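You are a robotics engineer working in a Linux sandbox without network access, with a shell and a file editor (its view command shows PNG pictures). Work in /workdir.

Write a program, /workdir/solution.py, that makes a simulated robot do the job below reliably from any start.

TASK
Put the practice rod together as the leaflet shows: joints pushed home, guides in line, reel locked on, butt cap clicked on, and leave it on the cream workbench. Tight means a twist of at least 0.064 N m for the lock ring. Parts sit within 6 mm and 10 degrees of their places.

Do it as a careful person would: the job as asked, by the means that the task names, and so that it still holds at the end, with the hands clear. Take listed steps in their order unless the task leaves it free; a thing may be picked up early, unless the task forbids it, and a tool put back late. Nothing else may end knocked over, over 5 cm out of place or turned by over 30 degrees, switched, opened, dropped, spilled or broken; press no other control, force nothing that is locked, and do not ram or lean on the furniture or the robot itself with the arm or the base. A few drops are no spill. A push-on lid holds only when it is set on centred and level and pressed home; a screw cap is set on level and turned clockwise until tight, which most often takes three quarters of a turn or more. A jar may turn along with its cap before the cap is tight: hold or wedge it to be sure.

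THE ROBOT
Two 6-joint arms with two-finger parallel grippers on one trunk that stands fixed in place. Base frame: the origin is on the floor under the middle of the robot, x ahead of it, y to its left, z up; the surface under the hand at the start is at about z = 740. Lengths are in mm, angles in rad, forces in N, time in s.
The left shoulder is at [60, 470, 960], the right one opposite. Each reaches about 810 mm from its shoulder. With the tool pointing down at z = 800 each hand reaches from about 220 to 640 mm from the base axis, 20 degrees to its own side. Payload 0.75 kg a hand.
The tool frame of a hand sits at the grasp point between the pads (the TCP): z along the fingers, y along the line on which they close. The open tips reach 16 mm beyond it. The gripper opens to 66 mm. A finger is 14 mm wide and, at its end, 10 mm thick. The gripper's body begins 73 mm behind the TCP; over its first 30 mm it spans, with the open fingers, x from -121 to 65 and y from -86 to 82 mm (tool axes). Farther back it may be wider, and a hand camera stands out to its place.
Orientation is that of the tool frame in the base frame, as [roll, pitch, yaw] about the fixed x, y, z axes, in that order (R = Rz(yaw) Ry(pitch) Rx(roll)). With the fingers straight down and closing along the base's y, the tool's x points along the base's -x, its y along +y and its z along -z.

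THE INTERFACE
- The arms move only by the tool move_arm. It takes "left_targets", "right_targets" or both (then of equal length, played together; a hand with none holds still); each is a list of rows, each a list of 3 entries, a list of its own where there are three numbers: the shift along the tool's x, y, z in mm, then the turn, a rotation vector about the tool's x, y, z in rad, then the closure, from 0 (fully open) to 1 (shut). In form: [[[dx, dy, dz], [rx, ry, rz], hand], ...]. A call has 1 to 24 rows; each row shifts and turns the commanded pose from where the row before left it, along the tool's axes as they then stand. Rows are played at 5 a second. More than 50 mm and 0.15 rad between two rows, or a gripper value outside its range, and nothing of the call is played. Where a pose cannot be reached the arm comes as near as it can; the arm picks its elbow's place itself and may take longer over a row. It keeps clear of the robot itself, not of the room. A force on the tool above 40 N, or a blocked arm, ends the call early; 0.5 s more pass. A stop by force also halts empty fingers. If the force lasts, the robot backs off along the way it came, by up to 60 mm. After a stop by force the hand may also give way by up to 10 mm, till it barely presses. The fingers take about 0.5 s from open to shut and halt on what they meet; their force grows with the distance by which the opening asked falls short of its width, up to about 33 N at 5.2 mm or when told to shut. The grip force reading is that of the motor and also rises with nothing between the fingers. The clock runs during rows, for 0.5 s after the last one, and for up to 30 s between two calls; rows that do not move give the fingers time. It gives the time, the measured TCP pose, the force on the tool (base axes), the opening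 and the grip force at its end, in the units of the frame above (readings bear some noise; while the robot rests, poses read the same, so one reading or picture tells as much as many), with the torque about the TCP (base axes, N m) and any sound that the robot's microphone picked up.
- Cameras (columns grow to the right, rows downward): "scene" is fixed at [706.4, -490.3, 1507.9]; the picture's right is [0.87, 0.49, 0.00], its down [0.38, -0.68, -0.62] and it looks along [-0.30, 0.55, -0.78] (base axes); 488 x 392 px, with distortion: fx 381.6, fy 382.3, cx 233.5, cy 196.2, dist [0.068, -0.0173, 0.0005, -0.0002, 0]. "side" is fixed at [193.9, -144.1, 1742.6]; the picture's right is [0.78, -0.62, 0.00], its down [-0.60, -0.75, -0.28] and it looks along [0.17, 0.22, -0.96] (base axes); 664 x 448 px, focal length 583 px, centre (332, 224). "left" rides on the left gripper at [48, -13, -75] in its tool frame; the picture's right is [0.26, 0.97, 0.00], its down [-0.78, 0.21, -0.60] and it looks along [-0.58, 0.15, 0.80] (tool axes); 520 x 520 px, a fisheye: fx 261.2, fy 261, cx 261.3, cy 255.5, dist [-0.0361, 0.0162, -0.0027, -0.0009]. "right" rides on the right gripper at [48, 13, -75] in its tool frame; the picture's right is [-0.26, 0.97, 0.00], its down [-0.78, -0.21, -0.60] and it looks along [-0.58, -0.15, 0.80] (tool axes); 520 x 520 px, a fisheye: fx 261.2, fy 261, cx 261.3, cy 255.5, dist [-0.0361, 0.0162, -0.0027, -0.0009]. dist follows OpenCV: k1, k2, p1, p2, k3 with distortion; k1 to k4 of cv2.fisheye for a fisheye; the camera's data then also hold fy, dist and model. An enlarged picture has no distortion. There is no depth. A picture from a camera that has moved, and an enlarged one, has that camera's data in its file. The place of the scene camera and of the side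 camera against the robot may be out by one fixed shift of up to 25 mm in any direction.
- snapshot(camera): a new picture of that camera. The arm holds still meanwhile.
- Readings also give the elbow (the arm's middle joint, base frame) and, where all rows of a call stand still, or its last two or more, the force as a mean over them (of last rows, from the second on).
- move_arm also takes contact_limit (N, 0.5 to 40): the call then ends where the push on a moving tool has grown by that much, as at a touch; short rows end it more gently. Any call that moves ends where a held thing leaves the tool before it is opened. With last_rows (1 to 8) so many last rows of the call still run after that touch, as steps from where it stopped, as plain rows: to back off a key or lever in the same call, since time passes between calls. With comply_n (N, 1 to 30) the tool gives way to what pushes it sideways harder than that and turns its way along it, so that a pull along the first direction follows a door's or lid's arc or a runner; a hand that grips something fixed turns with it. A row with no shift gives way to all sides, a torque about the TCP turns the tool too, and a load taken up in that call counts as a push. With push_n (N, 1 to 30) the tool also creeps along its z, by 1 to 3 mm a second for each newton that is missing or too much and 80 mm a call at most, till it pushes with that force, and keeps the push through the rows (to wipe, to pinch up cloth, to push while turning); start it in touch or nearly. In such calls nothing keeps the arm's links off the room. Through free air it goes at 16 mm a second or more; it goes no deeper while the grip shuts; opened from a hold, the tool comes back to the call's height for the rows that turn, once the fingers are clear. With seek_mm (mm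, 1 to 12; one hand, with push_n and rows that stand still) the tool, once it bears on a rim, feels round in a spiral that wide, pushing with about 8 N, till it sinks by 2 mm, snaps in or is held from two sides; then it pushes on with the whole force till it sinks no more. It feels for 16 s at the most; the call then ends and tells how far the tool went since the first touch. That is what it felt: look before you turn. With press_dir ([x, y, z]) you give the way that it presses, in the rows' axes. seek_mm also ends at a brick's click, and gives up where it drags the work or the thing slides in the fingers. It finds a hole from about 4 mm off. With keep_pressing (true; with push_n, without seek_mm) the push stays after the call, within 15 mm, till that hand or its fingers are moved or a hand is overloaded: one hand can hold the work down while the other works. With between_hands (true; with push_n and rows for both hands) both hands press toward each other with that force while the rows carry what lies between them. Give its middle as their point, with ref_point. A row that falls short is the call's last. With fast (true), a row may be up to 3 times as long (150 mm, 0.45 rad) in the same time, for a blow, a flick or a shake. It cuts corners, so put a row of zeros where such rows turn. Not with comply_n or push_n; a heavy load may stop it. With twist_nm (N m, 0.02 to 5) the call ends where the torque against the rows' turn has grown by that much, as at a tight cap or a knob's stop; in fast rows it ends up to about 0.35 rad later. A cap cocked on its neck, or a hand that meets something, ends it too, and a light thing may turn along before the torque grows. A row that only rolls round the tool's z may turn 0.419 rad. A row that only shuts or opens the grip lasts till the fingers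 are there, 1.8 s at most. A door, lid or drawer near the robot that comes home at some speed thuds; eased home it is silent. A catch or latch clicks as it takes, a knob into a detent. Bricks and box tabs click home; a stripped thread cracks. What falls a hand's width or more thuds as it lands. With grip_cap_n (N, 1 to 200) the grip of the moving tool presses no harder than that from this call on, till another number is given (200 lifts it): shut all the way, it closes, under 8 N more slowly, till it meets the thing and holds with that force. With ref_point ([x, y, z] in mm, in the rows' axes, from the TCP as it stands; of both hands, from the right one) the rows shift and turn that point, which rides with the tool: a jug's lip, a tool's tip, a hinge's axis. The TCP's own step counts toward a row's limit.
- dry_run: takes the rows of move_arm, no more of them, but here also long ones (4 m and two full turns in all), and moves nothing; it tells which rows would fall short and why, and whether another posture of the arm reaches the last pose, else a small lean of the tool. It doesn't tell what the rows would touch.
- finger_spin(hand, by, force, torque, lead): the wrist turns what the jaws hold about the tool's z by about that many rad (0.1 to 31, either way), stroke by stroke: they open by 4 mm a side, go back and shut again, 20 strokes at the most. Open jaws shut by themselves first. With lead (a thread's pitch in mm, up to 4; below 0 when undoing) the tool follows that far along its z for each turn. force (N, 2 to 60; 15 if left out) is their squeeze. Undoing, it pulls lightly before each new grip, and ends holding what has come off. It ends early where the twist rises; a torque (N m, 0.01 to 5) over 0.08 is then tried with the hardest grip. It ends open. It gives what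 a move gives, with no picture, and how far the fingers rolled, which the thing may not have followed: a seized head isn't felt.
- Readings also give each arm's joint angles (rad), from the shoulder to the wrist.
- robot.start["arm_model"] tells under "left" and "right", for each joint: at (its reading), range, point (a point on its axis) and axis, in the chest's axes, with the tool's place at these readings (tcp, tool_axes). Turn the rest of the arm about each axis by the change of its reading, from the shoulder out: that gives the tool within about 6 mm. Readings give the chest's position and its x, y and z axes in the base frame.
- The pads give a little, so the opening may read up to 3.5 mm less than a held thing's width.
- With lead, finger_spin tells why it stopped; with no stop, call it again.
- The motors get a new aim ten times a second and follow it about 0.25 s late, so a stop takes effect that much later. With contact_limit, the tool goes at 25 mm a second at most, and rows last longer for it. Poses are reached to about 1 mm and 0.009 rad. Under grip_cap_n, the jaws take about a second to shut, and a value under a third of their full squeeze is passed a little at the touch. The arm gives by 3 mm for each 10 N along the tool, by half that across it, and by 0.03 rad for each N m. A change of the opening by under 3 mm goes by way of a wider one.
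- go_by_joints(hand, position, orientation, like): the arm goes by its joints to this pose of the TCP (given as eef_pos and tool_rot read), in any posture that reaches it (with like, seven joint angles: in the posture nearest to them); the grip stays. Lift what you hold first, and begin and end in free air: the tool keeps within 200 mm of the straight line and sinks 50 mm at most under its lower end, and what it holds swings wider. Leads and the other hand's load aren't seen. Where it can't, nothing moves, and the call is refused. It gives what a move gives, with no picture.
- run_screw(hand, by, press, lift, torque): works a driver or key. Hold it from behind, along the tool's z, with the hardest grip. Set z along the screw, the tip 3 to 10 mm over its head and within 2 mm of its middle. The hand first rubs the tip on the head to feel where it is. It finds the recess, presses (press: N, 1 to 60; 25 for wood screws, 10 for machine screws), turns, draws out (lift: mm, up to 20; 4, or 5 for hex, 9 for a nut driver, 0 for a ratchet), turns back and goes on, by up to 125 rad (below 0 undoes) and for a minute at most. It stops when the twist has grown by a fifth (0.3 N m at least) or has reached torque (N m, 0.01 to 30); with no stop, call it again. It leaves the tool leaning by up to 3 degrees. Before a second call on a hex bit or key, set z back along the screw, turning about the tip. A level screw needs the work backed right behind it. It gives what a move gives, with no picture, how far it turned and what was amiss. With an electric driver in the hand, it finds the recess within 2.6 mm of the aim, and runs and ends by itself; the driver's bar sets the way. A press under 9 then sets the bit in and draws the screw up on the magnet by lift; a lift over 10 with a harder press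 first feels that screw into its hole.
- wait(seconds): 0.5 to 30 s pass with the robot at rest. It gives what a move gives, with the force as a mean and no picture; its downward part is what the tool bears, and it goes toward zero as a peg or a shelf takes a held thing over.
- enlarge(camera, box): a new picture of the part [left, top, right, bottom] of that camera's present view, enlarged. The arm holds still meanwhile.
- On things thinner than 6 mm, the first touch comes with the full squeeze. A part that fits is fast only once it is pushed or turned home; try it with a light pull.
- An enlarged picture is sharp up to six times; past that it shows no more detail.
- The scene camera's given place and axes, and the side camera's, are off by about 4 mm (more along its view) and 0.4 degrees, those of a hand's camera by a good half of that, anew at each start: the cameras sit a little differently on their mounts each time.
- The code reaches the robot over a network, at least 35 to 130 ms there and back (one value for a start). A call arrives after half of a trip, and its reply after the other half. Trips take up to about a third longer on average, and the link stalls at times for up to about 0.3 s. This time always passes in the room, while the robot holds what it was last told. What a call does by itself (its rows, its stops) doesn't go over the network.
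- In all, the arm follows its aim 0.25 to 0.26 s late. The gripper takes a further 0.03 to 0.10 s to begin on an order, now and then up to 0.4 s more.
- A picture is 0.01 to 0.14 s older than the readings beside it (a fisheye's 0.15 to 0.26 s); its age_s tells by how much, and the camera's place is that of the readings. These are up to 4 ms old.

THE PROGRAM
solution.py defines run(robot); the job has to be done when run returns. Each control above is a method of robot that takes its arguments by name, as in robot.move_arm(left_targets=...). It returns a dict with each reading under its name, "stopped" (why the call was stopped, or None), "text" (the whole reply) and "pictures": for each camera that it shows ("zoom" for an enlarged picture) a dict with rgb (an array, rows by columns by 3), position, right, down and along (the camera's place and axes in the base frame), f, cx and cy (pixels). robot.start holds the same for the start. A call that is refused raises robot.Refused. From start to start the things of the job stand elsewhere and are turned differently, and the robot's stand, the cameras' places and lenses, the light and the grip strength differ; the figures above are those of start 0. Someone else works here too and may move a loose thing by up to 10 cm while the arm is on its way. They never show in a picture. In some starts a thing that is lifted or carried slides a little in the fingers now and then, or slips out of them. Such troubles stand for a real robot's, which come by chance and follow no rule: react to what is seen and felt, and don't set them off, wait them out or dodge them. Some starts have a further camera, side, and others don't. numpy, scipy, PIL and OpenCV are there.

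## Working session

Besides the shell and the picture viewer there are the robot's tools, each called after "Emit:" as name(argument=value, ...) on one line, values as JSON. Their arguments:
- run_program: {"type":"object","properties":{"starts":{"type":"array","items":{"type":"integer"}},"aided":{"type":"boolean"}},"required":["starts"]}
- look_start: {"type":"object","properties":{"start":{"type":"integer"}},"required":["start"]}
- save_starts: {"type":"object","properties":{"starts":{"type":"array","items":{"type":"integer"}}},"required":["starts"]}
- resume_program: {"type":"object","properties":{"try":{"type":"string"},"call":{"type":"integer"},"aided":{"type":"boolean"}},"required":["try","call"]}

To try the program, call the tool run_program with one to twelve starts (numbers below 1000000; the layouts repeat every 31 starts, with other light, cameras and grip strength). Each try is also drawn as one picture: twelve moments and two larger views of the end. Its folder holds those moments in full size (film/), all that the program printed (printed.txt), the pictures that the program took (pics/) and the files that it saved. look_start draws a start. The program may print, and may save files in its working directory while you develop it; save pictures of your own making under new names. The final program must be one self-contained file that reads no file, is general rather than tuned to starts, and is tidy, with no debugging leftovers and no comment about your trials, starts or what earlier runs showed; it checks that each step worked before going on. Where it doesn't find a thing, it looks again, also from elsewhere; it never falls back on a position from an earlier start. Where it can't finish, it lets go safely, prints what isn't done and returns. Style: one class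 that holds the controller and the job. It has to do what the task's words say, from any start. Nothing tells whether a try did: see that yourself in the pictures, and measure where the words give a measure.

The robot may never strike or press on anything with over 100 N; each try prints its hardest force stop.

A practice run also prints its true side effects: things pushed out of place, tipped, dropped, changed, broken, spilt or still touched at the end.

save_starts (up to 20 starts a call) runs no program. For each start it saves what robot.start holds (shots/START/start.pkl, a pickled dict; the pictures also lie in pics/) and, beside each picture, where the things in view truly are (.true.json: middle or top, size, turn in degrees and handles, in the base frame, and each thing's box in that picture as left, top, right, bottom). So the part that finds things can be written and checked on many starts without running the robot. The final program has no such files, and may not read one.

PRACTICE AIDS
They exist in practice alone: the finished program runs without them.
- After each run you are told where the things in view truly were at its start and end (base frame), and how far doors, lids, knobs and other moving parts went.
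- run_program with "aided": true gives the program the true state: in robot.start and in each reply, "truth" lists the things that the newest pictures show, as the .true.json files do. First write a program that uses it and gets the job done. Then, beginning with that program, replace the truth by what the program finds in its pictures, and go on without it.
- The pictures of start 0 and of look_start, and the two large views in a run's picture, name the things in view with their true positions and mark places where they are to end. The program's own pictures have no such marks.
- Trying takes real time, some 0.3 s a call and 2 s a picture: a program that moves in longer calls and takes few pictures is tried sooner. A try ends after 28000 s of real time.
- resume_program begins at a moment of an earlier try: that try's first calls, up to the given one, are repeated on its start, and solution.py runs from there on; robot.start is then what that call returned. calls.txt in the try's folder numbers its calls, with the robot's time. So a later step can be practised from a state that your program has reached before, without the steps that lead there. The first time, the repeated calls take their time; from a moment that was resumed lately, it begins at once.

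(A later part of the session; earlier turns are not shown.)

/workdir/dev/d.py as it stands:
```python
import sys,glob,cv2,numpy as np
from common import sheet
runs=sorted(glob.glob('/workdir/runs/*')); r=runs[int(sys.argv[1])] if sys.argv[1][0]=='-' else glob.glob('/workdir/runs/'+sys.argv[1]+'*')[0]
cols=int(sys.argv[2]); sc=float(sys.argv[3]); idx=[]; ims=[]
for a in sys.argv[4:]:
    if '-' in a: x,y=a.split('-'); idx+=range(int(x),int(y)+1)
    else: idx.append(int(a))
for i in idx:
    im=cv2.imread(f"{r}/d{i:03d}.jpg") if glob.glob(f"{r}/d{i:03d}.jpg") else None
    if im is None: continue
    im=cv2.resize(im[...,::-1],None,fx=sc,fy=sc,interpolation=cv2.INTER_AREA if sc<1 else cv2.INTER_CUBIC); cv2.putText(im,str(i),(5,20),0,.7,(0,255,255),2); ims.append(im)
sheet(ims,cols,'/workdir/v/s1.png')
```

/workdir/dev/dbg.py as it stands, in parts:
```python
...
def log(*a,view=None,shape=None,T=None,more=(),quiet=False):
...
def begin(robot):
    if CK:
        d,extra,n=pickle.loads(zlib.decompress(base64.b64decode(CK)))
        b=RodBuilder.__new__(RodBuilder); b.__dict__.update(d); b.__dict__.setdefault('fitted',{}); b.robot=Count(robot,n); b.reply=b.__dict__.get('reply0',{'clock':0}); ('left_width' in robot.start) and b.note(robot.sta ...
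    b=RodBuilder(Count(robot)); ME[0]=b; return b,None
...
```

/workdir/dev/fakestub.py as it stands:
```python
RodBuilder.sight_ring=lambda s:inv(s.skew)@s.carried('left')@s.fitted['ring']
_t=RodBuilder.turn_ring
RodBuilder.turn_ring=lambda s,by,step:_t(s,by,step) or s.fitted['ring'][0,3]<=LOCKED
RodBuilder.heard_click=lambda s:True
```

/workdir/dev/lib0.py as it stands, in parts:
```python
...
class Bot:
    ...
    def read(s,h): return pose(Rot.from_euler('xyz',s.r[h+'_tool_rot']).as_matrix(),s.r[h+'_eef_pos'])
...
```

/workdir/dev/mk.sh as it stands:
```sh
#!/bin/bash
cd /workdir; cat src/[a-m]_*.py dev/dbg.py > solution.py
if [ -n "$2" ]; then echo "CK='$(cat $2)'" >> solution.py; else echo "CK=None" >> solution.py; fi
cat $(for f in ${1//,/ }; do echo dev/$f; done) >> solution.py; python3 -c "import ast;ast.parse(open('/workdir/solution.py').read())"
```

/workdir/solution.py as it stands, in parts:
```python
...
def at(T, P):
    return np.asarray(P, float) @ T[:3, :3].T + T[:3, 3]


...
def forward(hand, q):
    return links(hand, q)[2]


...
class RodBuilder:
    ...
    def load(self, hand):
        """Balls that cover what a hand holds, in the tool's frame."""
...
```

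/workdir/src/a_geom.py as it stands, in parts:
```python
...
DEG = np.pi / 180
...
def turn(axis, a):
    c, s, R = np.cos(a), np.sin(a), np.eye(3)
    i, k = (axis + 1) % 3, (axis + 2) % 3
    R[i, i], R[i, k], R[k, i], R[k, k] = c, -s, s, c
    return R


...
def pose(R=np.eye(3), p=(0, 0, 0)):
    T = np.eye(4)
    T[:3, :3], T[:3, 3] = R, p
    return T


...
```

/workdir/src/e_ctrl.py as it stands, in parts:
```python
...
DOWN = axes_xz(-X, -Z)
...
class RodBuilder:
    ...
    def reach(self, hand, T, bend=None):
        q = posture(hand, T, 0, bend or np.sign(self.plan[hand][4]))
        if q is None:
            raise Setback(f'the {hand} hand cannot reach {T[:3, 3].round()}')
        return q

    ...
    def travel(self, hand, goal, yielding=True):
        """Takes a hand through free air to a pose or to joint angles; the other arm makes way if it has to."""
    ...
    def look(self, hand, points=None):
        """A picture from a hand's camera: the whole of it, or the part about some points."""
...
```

```bash
cd /workdir; awk '$1>455 && $1<500' runs/032_start3/log.txt | cut -c1-170; echo; awk '$1>640 && $1<665' runs/032_start3/log.txt | cut -c1-170; grep -E "  ring|roll|  off" runs/032_start3/log.txt | awk '$1>660' | cut -c1-120;  echo; awk '$1>651' runs/032_start8/log.txt | grep -v "see \|relate" | cut -c1-140
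```

```text
 457.2 [113] see left white 0.93 0.37 63 [ 0.08 -1.34 -0.36 -1.07  0.32  0.09]
 457.2     held at [162.45  -0.14   2.49] dir [0.96 0.01 0.28] g -167.88 w 8.20
 457.2  CKPT over_white 296
 457.2  travel right 3 [ 37. 175. 150.  23.]
 463.1  bent right [ 1.55  4.17 21.51  1.46 -5.14 -3.31] None
 471.1 [114] see right butt 0.90 0.75 251 [-10.24   4.18  -0.81  -1.57   0.93  -0.14]
 473.5 [115] see right butt 0.89 0.78 277 [ 0.3   0.57 -0.22 -0.15  0.82 -0.02]
 473.5     off [ -0.55   0.14 -20.7 ]
 475.5     before closing [1.65 2.14 3.6 ]
 479.8 [116] see right butt 0.92 0.50 223 [-0.32 -0.71  0.73  0.11 -2.68  1.48]
 479.8     held at [65.26 -1.43 -0.43] dir [-0.94  0.03 -0.35] g 89.41 w 17.20
 479.8  stage 6.87 [ 0.42  0.11  2.8   0.79 -0.21 -0.07  0.05] [-1.23  0.43  1.12 -1.73 -1.17  1.7 ] [0.61 0.84 1.27 2.1  1.44 0.77]
 479.8  travel left 2 [120.  47. 205. 141.]
 486.1  SOUND thud ['heard: thud']
 490.9 [117] see left white 0.81 0.15 73 [ 6.79  0.83  1.26 -3.21 -7.32 -1.01]
 490.9     held at [161.83  -0.19   9.42] dir [ 0.91 -0.04  0.41] g -169.03 w 7.90
 490.9  travel right 3 [191.  48.  24.  37.]
 498.7 [118] see right butt 0.90 0.27 232 [ 0.96 -0.01 -2.89  0.8   0.88 -0.63]
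 498.7     held at [62.22 -1.47 -0.22] dir [-0.94  0.01 -0.34] g 88.31 w 16.90

 640.7 [162] see right ring 0.89 0.00 119 [ 0.66 -0.2   3.19  0.4  -0.17 -0.02]
 640.7     held at [12.6  -0.22 -5.38] dir [-0.01 -0.   -1.  ] g -2.42 w 27.60
 640.7  CKPT ringup 414
 640.7  stage 4.77 [ 1.28  0.58 -0.1  -0.76  0.42  2.04 -0.57] [-0.79  0.37  2.1  -0.39 -1.   -1.1 ] [ 0.52  0.7   1.8   2.26  1.35 -0.83]
 640.7  making way for left
 640.7  travel right 2 [ 88.  45. 128.  45.]
 642.9  travel left 2 [126.  87.  62.  74.]
 649.9  SOUND pop, thud, thud, thud, thud ['heard: pop, thud, thud, thud, thud']
 649.9 [163] see left butt 0.72 0.30 469 [ 2.68 -5.92 -1.07  3.    6.27 -3.48]
 649.9     held at [135.37  -3.07  -3.46] dir [0.98 0.02 0.2 ] g -38.11 w 23.70
 649.9  travel right 2 [57. 45. 28. 61.]
 656.2  SOUND thud, thud ['heard: thud, thud']
 656.2 [164] see right ring 0.86 0.00 117 [-0.15  0.18  0.17  0.07 -0.07  0.2 ]
 656.2     held at [12.77 -0.16 -5.16] dir [-0.02 -0.   -1.  ] g -2.00 w 27.60
 658.0  relate [0.93 0.9 ] [199, 240]
 658.0     end [296.7    6.94   1.95] dir [2.48 1.47]
 661.0  relate [0.91 0.86] [199, 239]
 661.0     end [284.66   1.74   0.28] dir [0.13 0.45]
 663.8  relate [0.92 0.83] [199, 197]
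 663.8     end [281.27   0.23   0.04] dir [-0.56  0.02]
 675.6     off [-5.52 -7.07 -1.82  2.08 -1.01  1.7 ]
 678.5     roll -2.22 -2.52 False Mz -0.033
 678.5 [172]    ring 249.70 250.43 0.80 0.79 0.90
 678.5     off [-1.45 -5.56 -3.78  0.9  -0.37  0.46]
 680.5 [173]    ring 250.43 250.45 0.74 0.86 0.91
 680.5     off [ 0.38 -1.6  -1.56  0.16 -0.08  0.15]
 689.5     roll 4.80 2.25 False Mz -0.001
 691.9     off [-7.    2.97  3.31 -0.35  0.67 -2.4 ]
 696.1     roll -4.76 -2.52 False Mz 0.031
 696.1 [175]    ring 249.30 249.64 0.78 0.75 0.87
 696.1     off [ 4.82 -3.32 -1.16  0.27 -0.65  2.45]
 698.0 [176]    ring 249.64 249.43 0.73 0.86 0.90
 698.0     off [ 2.81  0.96  2.14  0.66 -0.28  0.4 ]
 708.7     roll 4.80 2.30 False Mz -0.037
 710.9     off [ 0.36  0.3   1.92 -0.55  0.07  0.4 ]
 714.2     roll -4.84 -2.53 False Mz -0.019
 714.2 [178]    ring 248.29 248.28 0.72 0.85 0.90
 714.2     off [-1.14  0.91  0.78 -0.51  0.03  0.5 ]
 722.1     roll 4.80 2.26 False Mz 0.010
 724.3     off [-1.6   1.85  1.12  0.03 -0.15  0.58]
 728.7     roll -4.80 -2.52 False Mz 0.018
 728.7 [180]    ring 247.14 247.32 0.85 0.88 0.90
 728.7     off [ 1.89 -1.13  2.07  0.03  0.04 -0.21]
 738.9     roll 4.80 2.26 False Mz -0.043
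 741.3     off [ 1.19  0.58 -2.9  -1.53  0.02  1.89]
 745.7     roll -4.83 -2.52 False Mz -0.015
 745.7 [182]    ring 246.18 246.72 0.90 0.89 0.91
 745.7     off [ 1.96 -0.59  5.7   0.35 -0.13  0.2 ]
 747.6 [183]    ring 246.72 246.72 0.77 0.97 0.00
 747.6     off [ 0.84 -2.   -1.27  1.31 -0.51  0.87]
 756.2     roll 4.80 2.27 False Mz 0.056
 758.4     off [-23.21  -7.09 -59.84  -0.41   0.04   0.24]
 765.4     roll -4.71 -2.52 False Mz 0.017
    ring = self.sight_ring() if back or self.plan['right'][5] < -2.4 else inv(self.skew) @ self.carried('left') @ self.f

 651.4     held at [15.55  0.02 -4.26] dir [-0.02  0.02 -1.  ] g 36.70 w 27.90
 651.4  CKPT ringup 426
 651.4  stage 5.48 [ 1.48 -0.69  0.21 -0.23  0.22 -1.11  1.66] [-0.99  0.52  1.73 -0.84 -0.94 -0.67] [0.27 0.69 1.78 1.96 1.55 1.13]
 651.4  travel left 3 [ 33. 104.  44. 106.]
 661.3     held at [144.2   -0.09  -0.25] dir [0.95 0.   0.31] g -41.13 w 24.30
 661.3  travel right 3 [40. 41. 28. 34.]
 668.8     held at [15.42 -0.02 -4.17] dir [-0.02  0.02 -1.  ] g 40.97 w 28.00
 670.6     end [295.69   0.35  -2.93] dir [-0.93 -0.08]
 673.4     end [284.1   -0.36   0.25] dir [-0.08 -0.83]
 675.8     end [266.28   1.11  -0.48] dir [-0.16 -0.03]
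 677.6     end [260.33   2.2   -2.  ] dir [-0.34  0.21]
 679.6     end [250.74  -0.45  -0.58] dir [ 0.   -0.19]
 683.5     off [-2.03 -2.2  -1.2   0.38  0.1  -0.35]
 687.4     roll -4.27 -2.56 False Mz -0.033
 687.4 [176]    ring 249.70 249.98 0.70 0.68 0.85
 687.4     off [ 0.19  0.29  0.64  1.26  0.01 -0.01]
 695.3     roll 4.80 2.22 False Mz -0.007
 695.3     held at [144.2   -0.08  -0.27] dir [ 0.95 -0.    0.32] g -40.56 w 24.30
 697.5     off [ 0.59  1.06  0.41  0.81 -0.11  0.41]
 700.6     roll -4.80 -2.56 False Mz -0.009
 700.6 [178]    ring 248.84 248.80 0.64 0.62 0.83
 700.6     off [ 0.    0.57 -0.74  2.55 -0.08  0.38]
 709.3     roll 4.80 2.22 False Mz -0.008
 709.3     held at [144.14  -0.21  -0.38] dir [ 0.94 -0.    0.33] g -40.11 w 24.30
 711.5     off [ 0.22  0.62 -0.38  2.82 -0.3   1.01]
 714.4     roll -4.80 -2.56 False Mz -0.042
 714.4  CRASH Traceback (most recent call last):
  File "solution.py", line 1497, in run
    try: main(robot)
         ~~~~^^^^^^^
  File "solution.py", line 1562, in main
    fittings(b)
    ~~~~~~~~^^^
  File "solution.py", line 1538, in fittings
    f(); ckpt(b,n+'on')
    ~^^
  File "solution.py", line 1386, in fit_ring
    self.regrip_ring()
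    ~~~~~~~~~~~~~~~~^^
  File "solution.py", line 1350, in regrip_ring
    ring = self.sight_ring() if back or self.plan['right'][5] < -2.4 else inv(self.skew) @ self.carried('left') @ self.fitted['ring']
           ~~~~~~~~~~~~~~~^^
  File "solution.py", line 1333, in sight_ring
    raise Setback('the ring is not seen on the rod')
<run_path>.Setback: the ring is not seen on the rod
```

View /workdir/runs/032_start3/film.png

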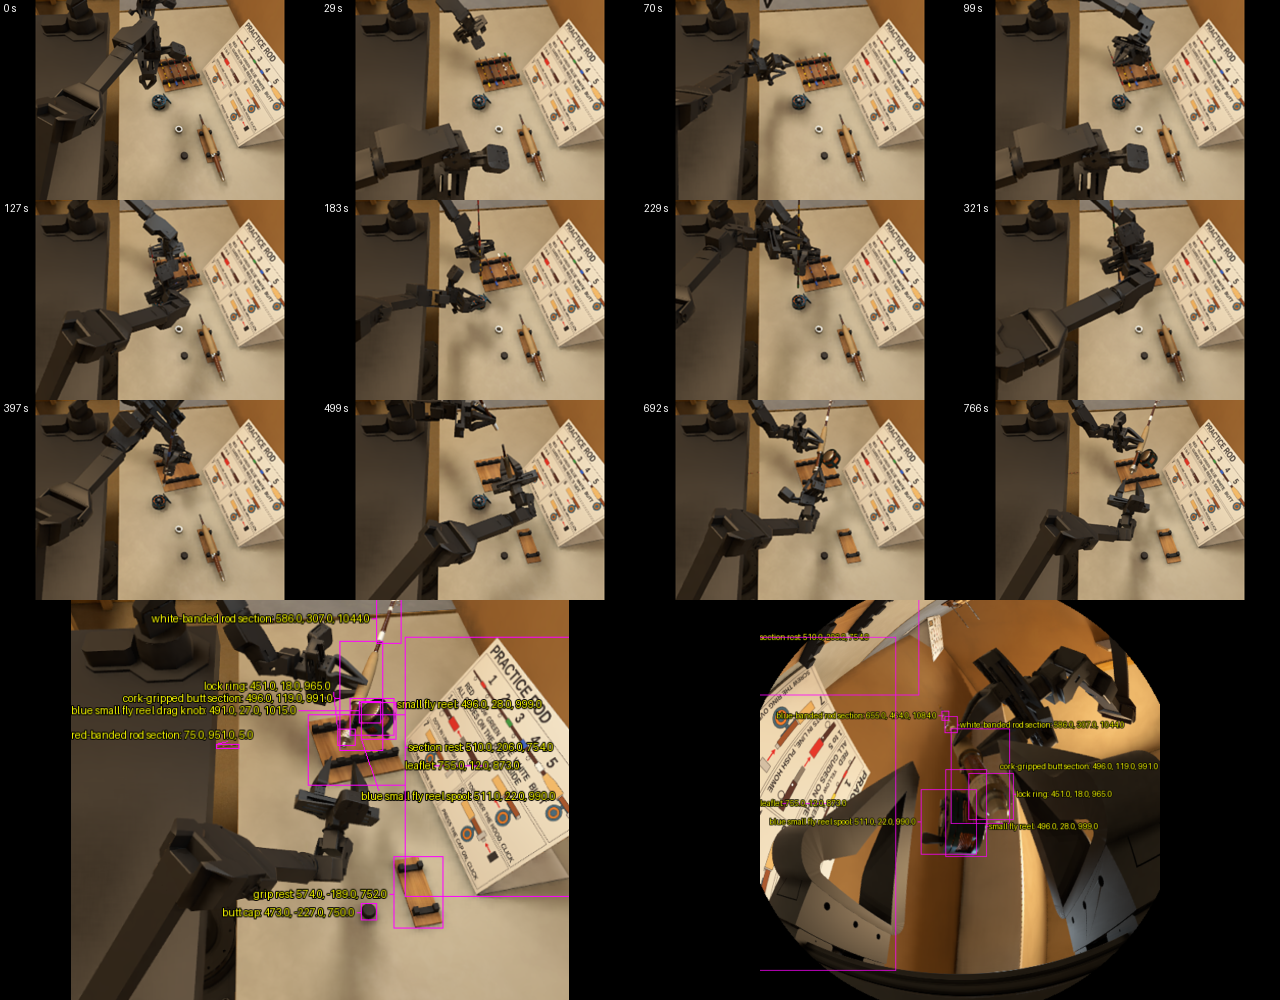

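```bash
cd /workdir/dev; cat > t26.py <<'EOF'
exec(open('/workdir/solution.py').read())
import glob
def ck(run,n):
    d,_,_=pickle.loads(zlib.decompress(base64.b64decode(open(glob.glob(f'/workdir/runs/{run}/ck_{n}_*')[0]).read()))); return Bag(**d)
for run,n,q1,k in (('032_start3','over_white',[-1.23,.43,1.12,-1.73,-1.17,1.7],4),('032_start3','ringup',[-.79,.37,2.1,-.39,-1.,-1.1],5)):
    b=ck(run,n); print(run,n,b.plan['left'])
    for q in np.linspace(b.plan['left'],q1,11):
        T=forward('left',q)@b.held['left'].H; print(T[:3,3].round(),at(T,-k*176*X).round())
EOF
python3 t26.py; grep -E "stage|travel left" ../runs/032_start8/log.txt | awk '$1>455 && $1<500'; python3 -c "
import json,glob
for f in sorted(glob.glob('/workdir/shots/3/pics/*.json')):
    if 'true' not in f: d=json.load(open(f)); print(f,d['position'])"
```

```text
032_start3 over_white [-0.65  0.75  1.58  1.44 -1.03 -0.91]
[ 408.   -8. 1035.] [ 449.   -7. 1738.]
[ 396.   -4. 1105.] [ 313.  180. 1780.]
[ 380.    6. 1163.] [ 165.  321. 1755.]
[ 365.   17. 1211.] [  23.  391. 1699.]
[ 352.   25. 1251.] [ -97.  388. 1653.]
[ 346.   29. 1286.] [-177.  328. 1651.]
[ 347.   32. 1317.] [-202.  242. 1705.]
[ 357.   32. 1342.] [-160.  158. 1803.]
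[ 373.   29. 1356.] [ -51.   89. 1915.]
[ 390.   19. 1356.] [ 110.   31. 2002.]
[ 400.   -2. 1343.] [ 292.  -33. 2038.]
032_start3 ringup [-0.44  0.43  1.64  1.73 -1.35 -1.06]
[ 395.  102. 1156.] [ 371.  157. 2034.]
[ 411.  100. 1175.] [ 473.  272. 2036.]
[ 430.  104. 1188.] [ 570.  388. 2009.]
[ 451.  113. 1193.] [ 656.  503. 1955.]
[ 472.  126. 1190.] [ 726.  613. 1878.]
[ 492.  143. 1179.] [ 776.  719. 1781.]
[ 508.  164. 1159.] [ 802.  817. 1670.]
[ 519.  186. 1133.] [ 802.  907. 1551.]
[ 524.  211. 1100.] [ 776.  987. 1430.]
[ 521.  237. 1063.] [ 722. 1057. 1311.]
[ 510.  263. 1024.] [ 642. 1114. 1201.]
 477.1  stage 6.63 [ 0.49  0.16  2.79  0.85 -0.14  0.06  0.28] [-1.15  0.28  1.38 -1.61 -0.85  1.61] [0.65 0.72 1.49 2.3  1.29 0.52]
 477.1  travel left 2 [221.  55. 270. 137.]
/workdir/shots/3/pics/000_left.json [309.5, 203.4, 1063.2]
/workdir/shots/3/pics/000_right.json [305.8, -23.9, 1063.4]
/workdir/shots/3/pics/000_scene.json [327.9, -558.2, 1569.7]
/workdir/shots/3/pics/000_side.json [539.1, -39.6, 1751.0]
```

```bash
cd /workdir; cat > dev/e23.py <<'EOF'
def main(robot):
    b,k=begin(robot)
    for h,p,yaw,pitch in (('left',(400,350,1150),0,-10),('left',(350,500,1150),50,0),('left',(330,330,1250),0,45),('right',(400,-250,1150),0,-10),('right',(330,-250,1250),30,50)):
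        R=turn(2,yaw*DEG)@turn(1,-(90+pitch)*DEG)@DOWN
        b.travel(h,b.reach(h,pose(R,p),-1)); log(h,view=b.look(h))
EOF
dev/mk.sh e23.py; cd dev; python3 fake.py 3 2>&1 | tail -3
```

```text
3 ok sim 27 calls 14 cpu 0 stages [] yield 0
```

Emit:
run_program(starts=[3,8], aided=true)

```text
start 3: the program ran to its end; ended at 27 s after 14 calls; force stops 0; side effects: none; picture: runs/033_start3/film.png
truly, at the start (base frame, mm): cream workbench top [575.0, 30.0, 740.0], turned -90.0 degrees; red-banded rod section middle [509.0, 208.0, 764.0], turned -78.0 degrees; yellow-banded rod section middle [449.0, 196.0, 764.0], turned 97.0 degrees; green-banded rod section middle [575.0, 216.0, 765.0], turned -81.0 degrees; blue-banded rod section middle [479.0, 201.0, 758.0], turned 9.0 degrees; white-banded rod section middle [554.0, 213.0, 766.0], turned 100.0 degrees; cork-gripped butt section middle [576.0, -197.0, 766.0], turned -85.0 degrees; small fly reel middle [407.0, 23.0, 758.0], turned 171.0 degrees; lock ring middle [469.0, -116.0, 748.0], turned -176.0 degrees; butt cap middle [473.0, -227.0, 750.0], turned -73.0 degrees; blue small fly reel spool middle [402.0, 19.0, 775.0], turned to 0.0 degrees (shut 0.0, open 360.0); section rest middle [512.0, 206.0, 754.0], turned -81.0 degrees; grip rest middle [575.0, -187.0, 752.0], turned -86.0 degrees; leaflet middle [755.0, 12.0, 873.0], turned -83.0 degrees
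truly, at the end (base frame, mm): cream workbench top [575.0, 30.0, 740.0], turned -90.0 degrees; red-banded rod section middle [509.0, 208.0, 764.0], turned -78.0 degrees; yellow-banded rod section middle [449.0, 196.0, 764.0], turned 97.0 degrees; green-banded rod section middle [575.0, 216.0, 765.0], turned -81.0 degrees; blue-banded rod section middle [479.0, 201.0, 758.0], turned 9.0 degrees; white-banded rod section middle [554.0, 213.0, 766.0], turned 100.0 degrees; cork-gripped butt section middle [576.0, -197.0, 766.0], turned -85.0 degrees; small fly reel middle [407.0, 23.0, 758.0], turned 171.0 degrees; lock ring middle [469.0, -116.0, 748.0], turned -176.0 degrees; butt cap middle [473.0, -227.0, 750.0], turned -73.0 degrees
truly, parts that move: blue small fly reel spool turns from 0 (shut) to 360 (open) degrees: 0 at the start, 0 to 0 on the way, 0 at the end

start 8: the program ran to its end; ended at 26 s after 14 calls; force stops 0; side effects: none; picture: runs/033_start8/film.png
truly, at the start (base frame, mm): cream workbench top [575.0, -70.0, 740.0], turned -90.0 degrees; red-banded rod section middle [475.0, 183.0, 764.0], turned -87.0 degrees; yellow-banded rod section middle [414.0, 180.0, 764.0], turned 89.0 degrees; green-banded rod section middle [542.0, 181.0, 765.0], turned -90.0 degrees; blue-banded rod section middle [444.0, 180.0, 758.0], turned 1.0 degrees; white-banded rod section middle [520.0, 181.0, 766.0], turned 92.0 degrees; cork-gripped butt section middle [592.0, -268.0, 766.0], turned -88.0 degrees; small fly reel middle [571.0, -34.0, 758.0], turned 155.0 degrees; lock ring middle [425.0, -175.0, 748.0], turned -107.0 degrees; butt cap middle [386.0, -334.0, 750.0], turned 74.0 degrees; section rest middle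 [478.0, 181.0, 754.0], turned -89.0 degrees; blue small fly reel spool middle [564.0, -37.0, 775.0], turned to 0.0 degrees (shut 0.0, open 360.0); grip rest middle [592.0, -258.0, 752.0], turned -88.0 degrees; leaflet middle [744.0, -24.0, 873.0], turned -93.0 degrees
truly, at the end (base frame, mm): cream workbench top [575.0, -70.0, 740.0], turned -90.0 degrees; red-banded rod section middle [475.0, 183.0, 764.0], turned -87.0 degrees; yellow-banded rod section middle [414.0, 180.0, 764.0], turned 89.0 degrees; green-banded rod section middle [542.0, 181.0, 765.0], turned -90.0 degrees; blue-banded rod section middle [444.0, 180.0, 758.0], turned 1.0 degrees; white-banded rod section middle [520.0, 181.0, 766.0], turned 92.0 degrees; cork-gripped butt section middle [592.0, -268.0, 766.0], turned -88.0 degrees; small fly reel middle [571.0, -34.0, 758.0], turned 155.0 degrees; lock ring middle [425.0, -175.0, 748.0], turned -107.0 degrees; butt cap middle [386.0, -334.0, 750.0], turned 74.0 degrees
truly, parts that move: blue small fly reel spool turns from 0 (shut) to 360 (open) degrees: 0 at the start, 0 to 0 on the way, 0 at the end
```

```bash
cd /workdir/dev; python3 d.py 033_start3 5 .75 1-5; cp ../v/s1.png ../v/s2.png;  python3 d.py 033_start8 5 .75 1-5; python3 -c "
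from PIL import Image
a=Image.open('/workdir/v/s2.png');b=Image.open('/workdir/v/s1.png');c=Image.new('RGB',(a.width,a.height*2));c.paste(a,(0,0));c.paste(b,(0,a.height));c.save('/workdir/v/s1.png')"
```

```text
(no output)
```

View /workdir/v/s1.png

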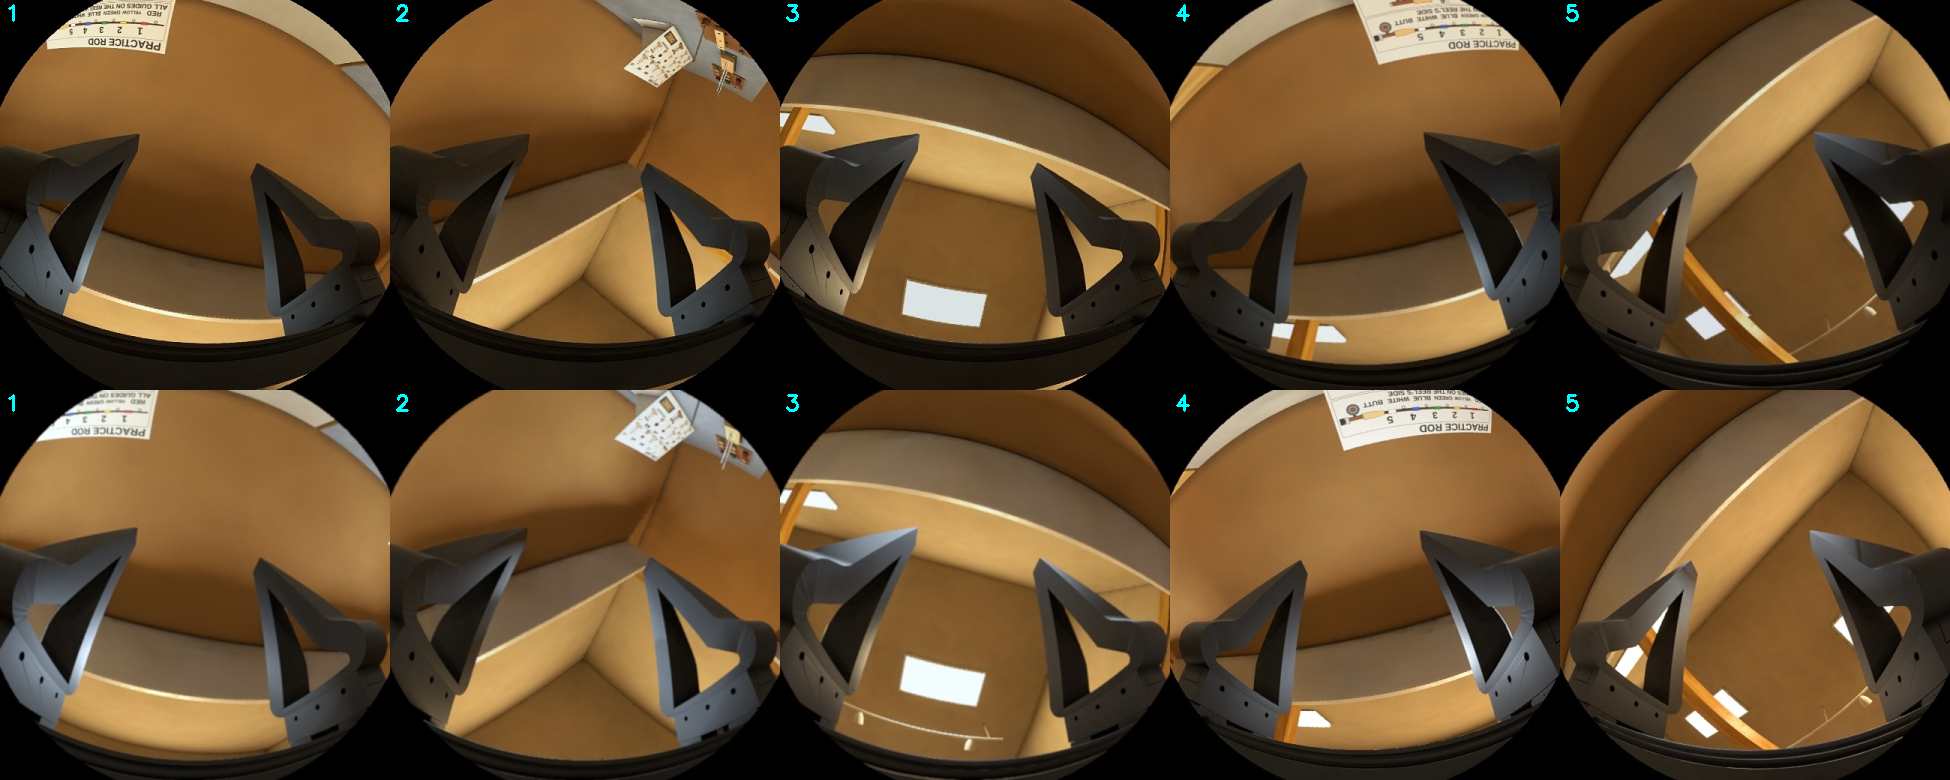

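```bash
cd /workdir; wc -l src/* dev/*.py | tail -60
```

```text
    45 dev/common.py
    12 dev/d.py
    73 dev/dbg.py
    13 dev/e1.py
    28 dev/e10.py
    13 dev/e11.py
    18 dev/e12.py
    16 dev/e13.py
    18 dev/e14.py
    26 dev/e15.py
     5 dev/e16.py
    28 dev/e17.py
    20 dev/e18.py
    13 dev/e19.py
    40 dev/e2.py
    13 dev/e20.py
    11 dev/e21.py
    18 dev/e22.py
     5 dev/e23.py
    23 dev/e3.py
    22 dev/e4.py
    32 dev/e5.py
    46 dev/e6.py
    21 dev/e7.py
    21 dev/e8.py
    21 dev/e9.py
    55 dev/fake.py
     4 dev/fakestub.py
   105 dev/lib0.py
    16 dev/sh.py
     5 dev/sub.py
    25 dev/t1.py
     9 dev/t10.py
    15 dev/t11.py
    26 dev/t12.py
    30 dev/t13.py
    12 dev/t14.py
    22 dev/t15.py
    21 dev/t16.py
    21 dev/t17.py
    45 dev/t18.py
    19 dev/t19.py
    55 dev/t2.py
    14 dev/t20.py
    11 dev/t21.py
     9 dev/t22.py
     8 dev/t23.py
    18 dev/t24.py
    13 dev/t25.py
     8 dev/t26.py
     7 dev/t3.py
    18 dev/t4.py
     8 dev/t5.py
    22 dev/t6.py
    11 dev/t7.py
    11 dev/t8.py
     7 dev/t9.py
    56 dev/x1.py
    14 dev/x2.py
  2792 total
```

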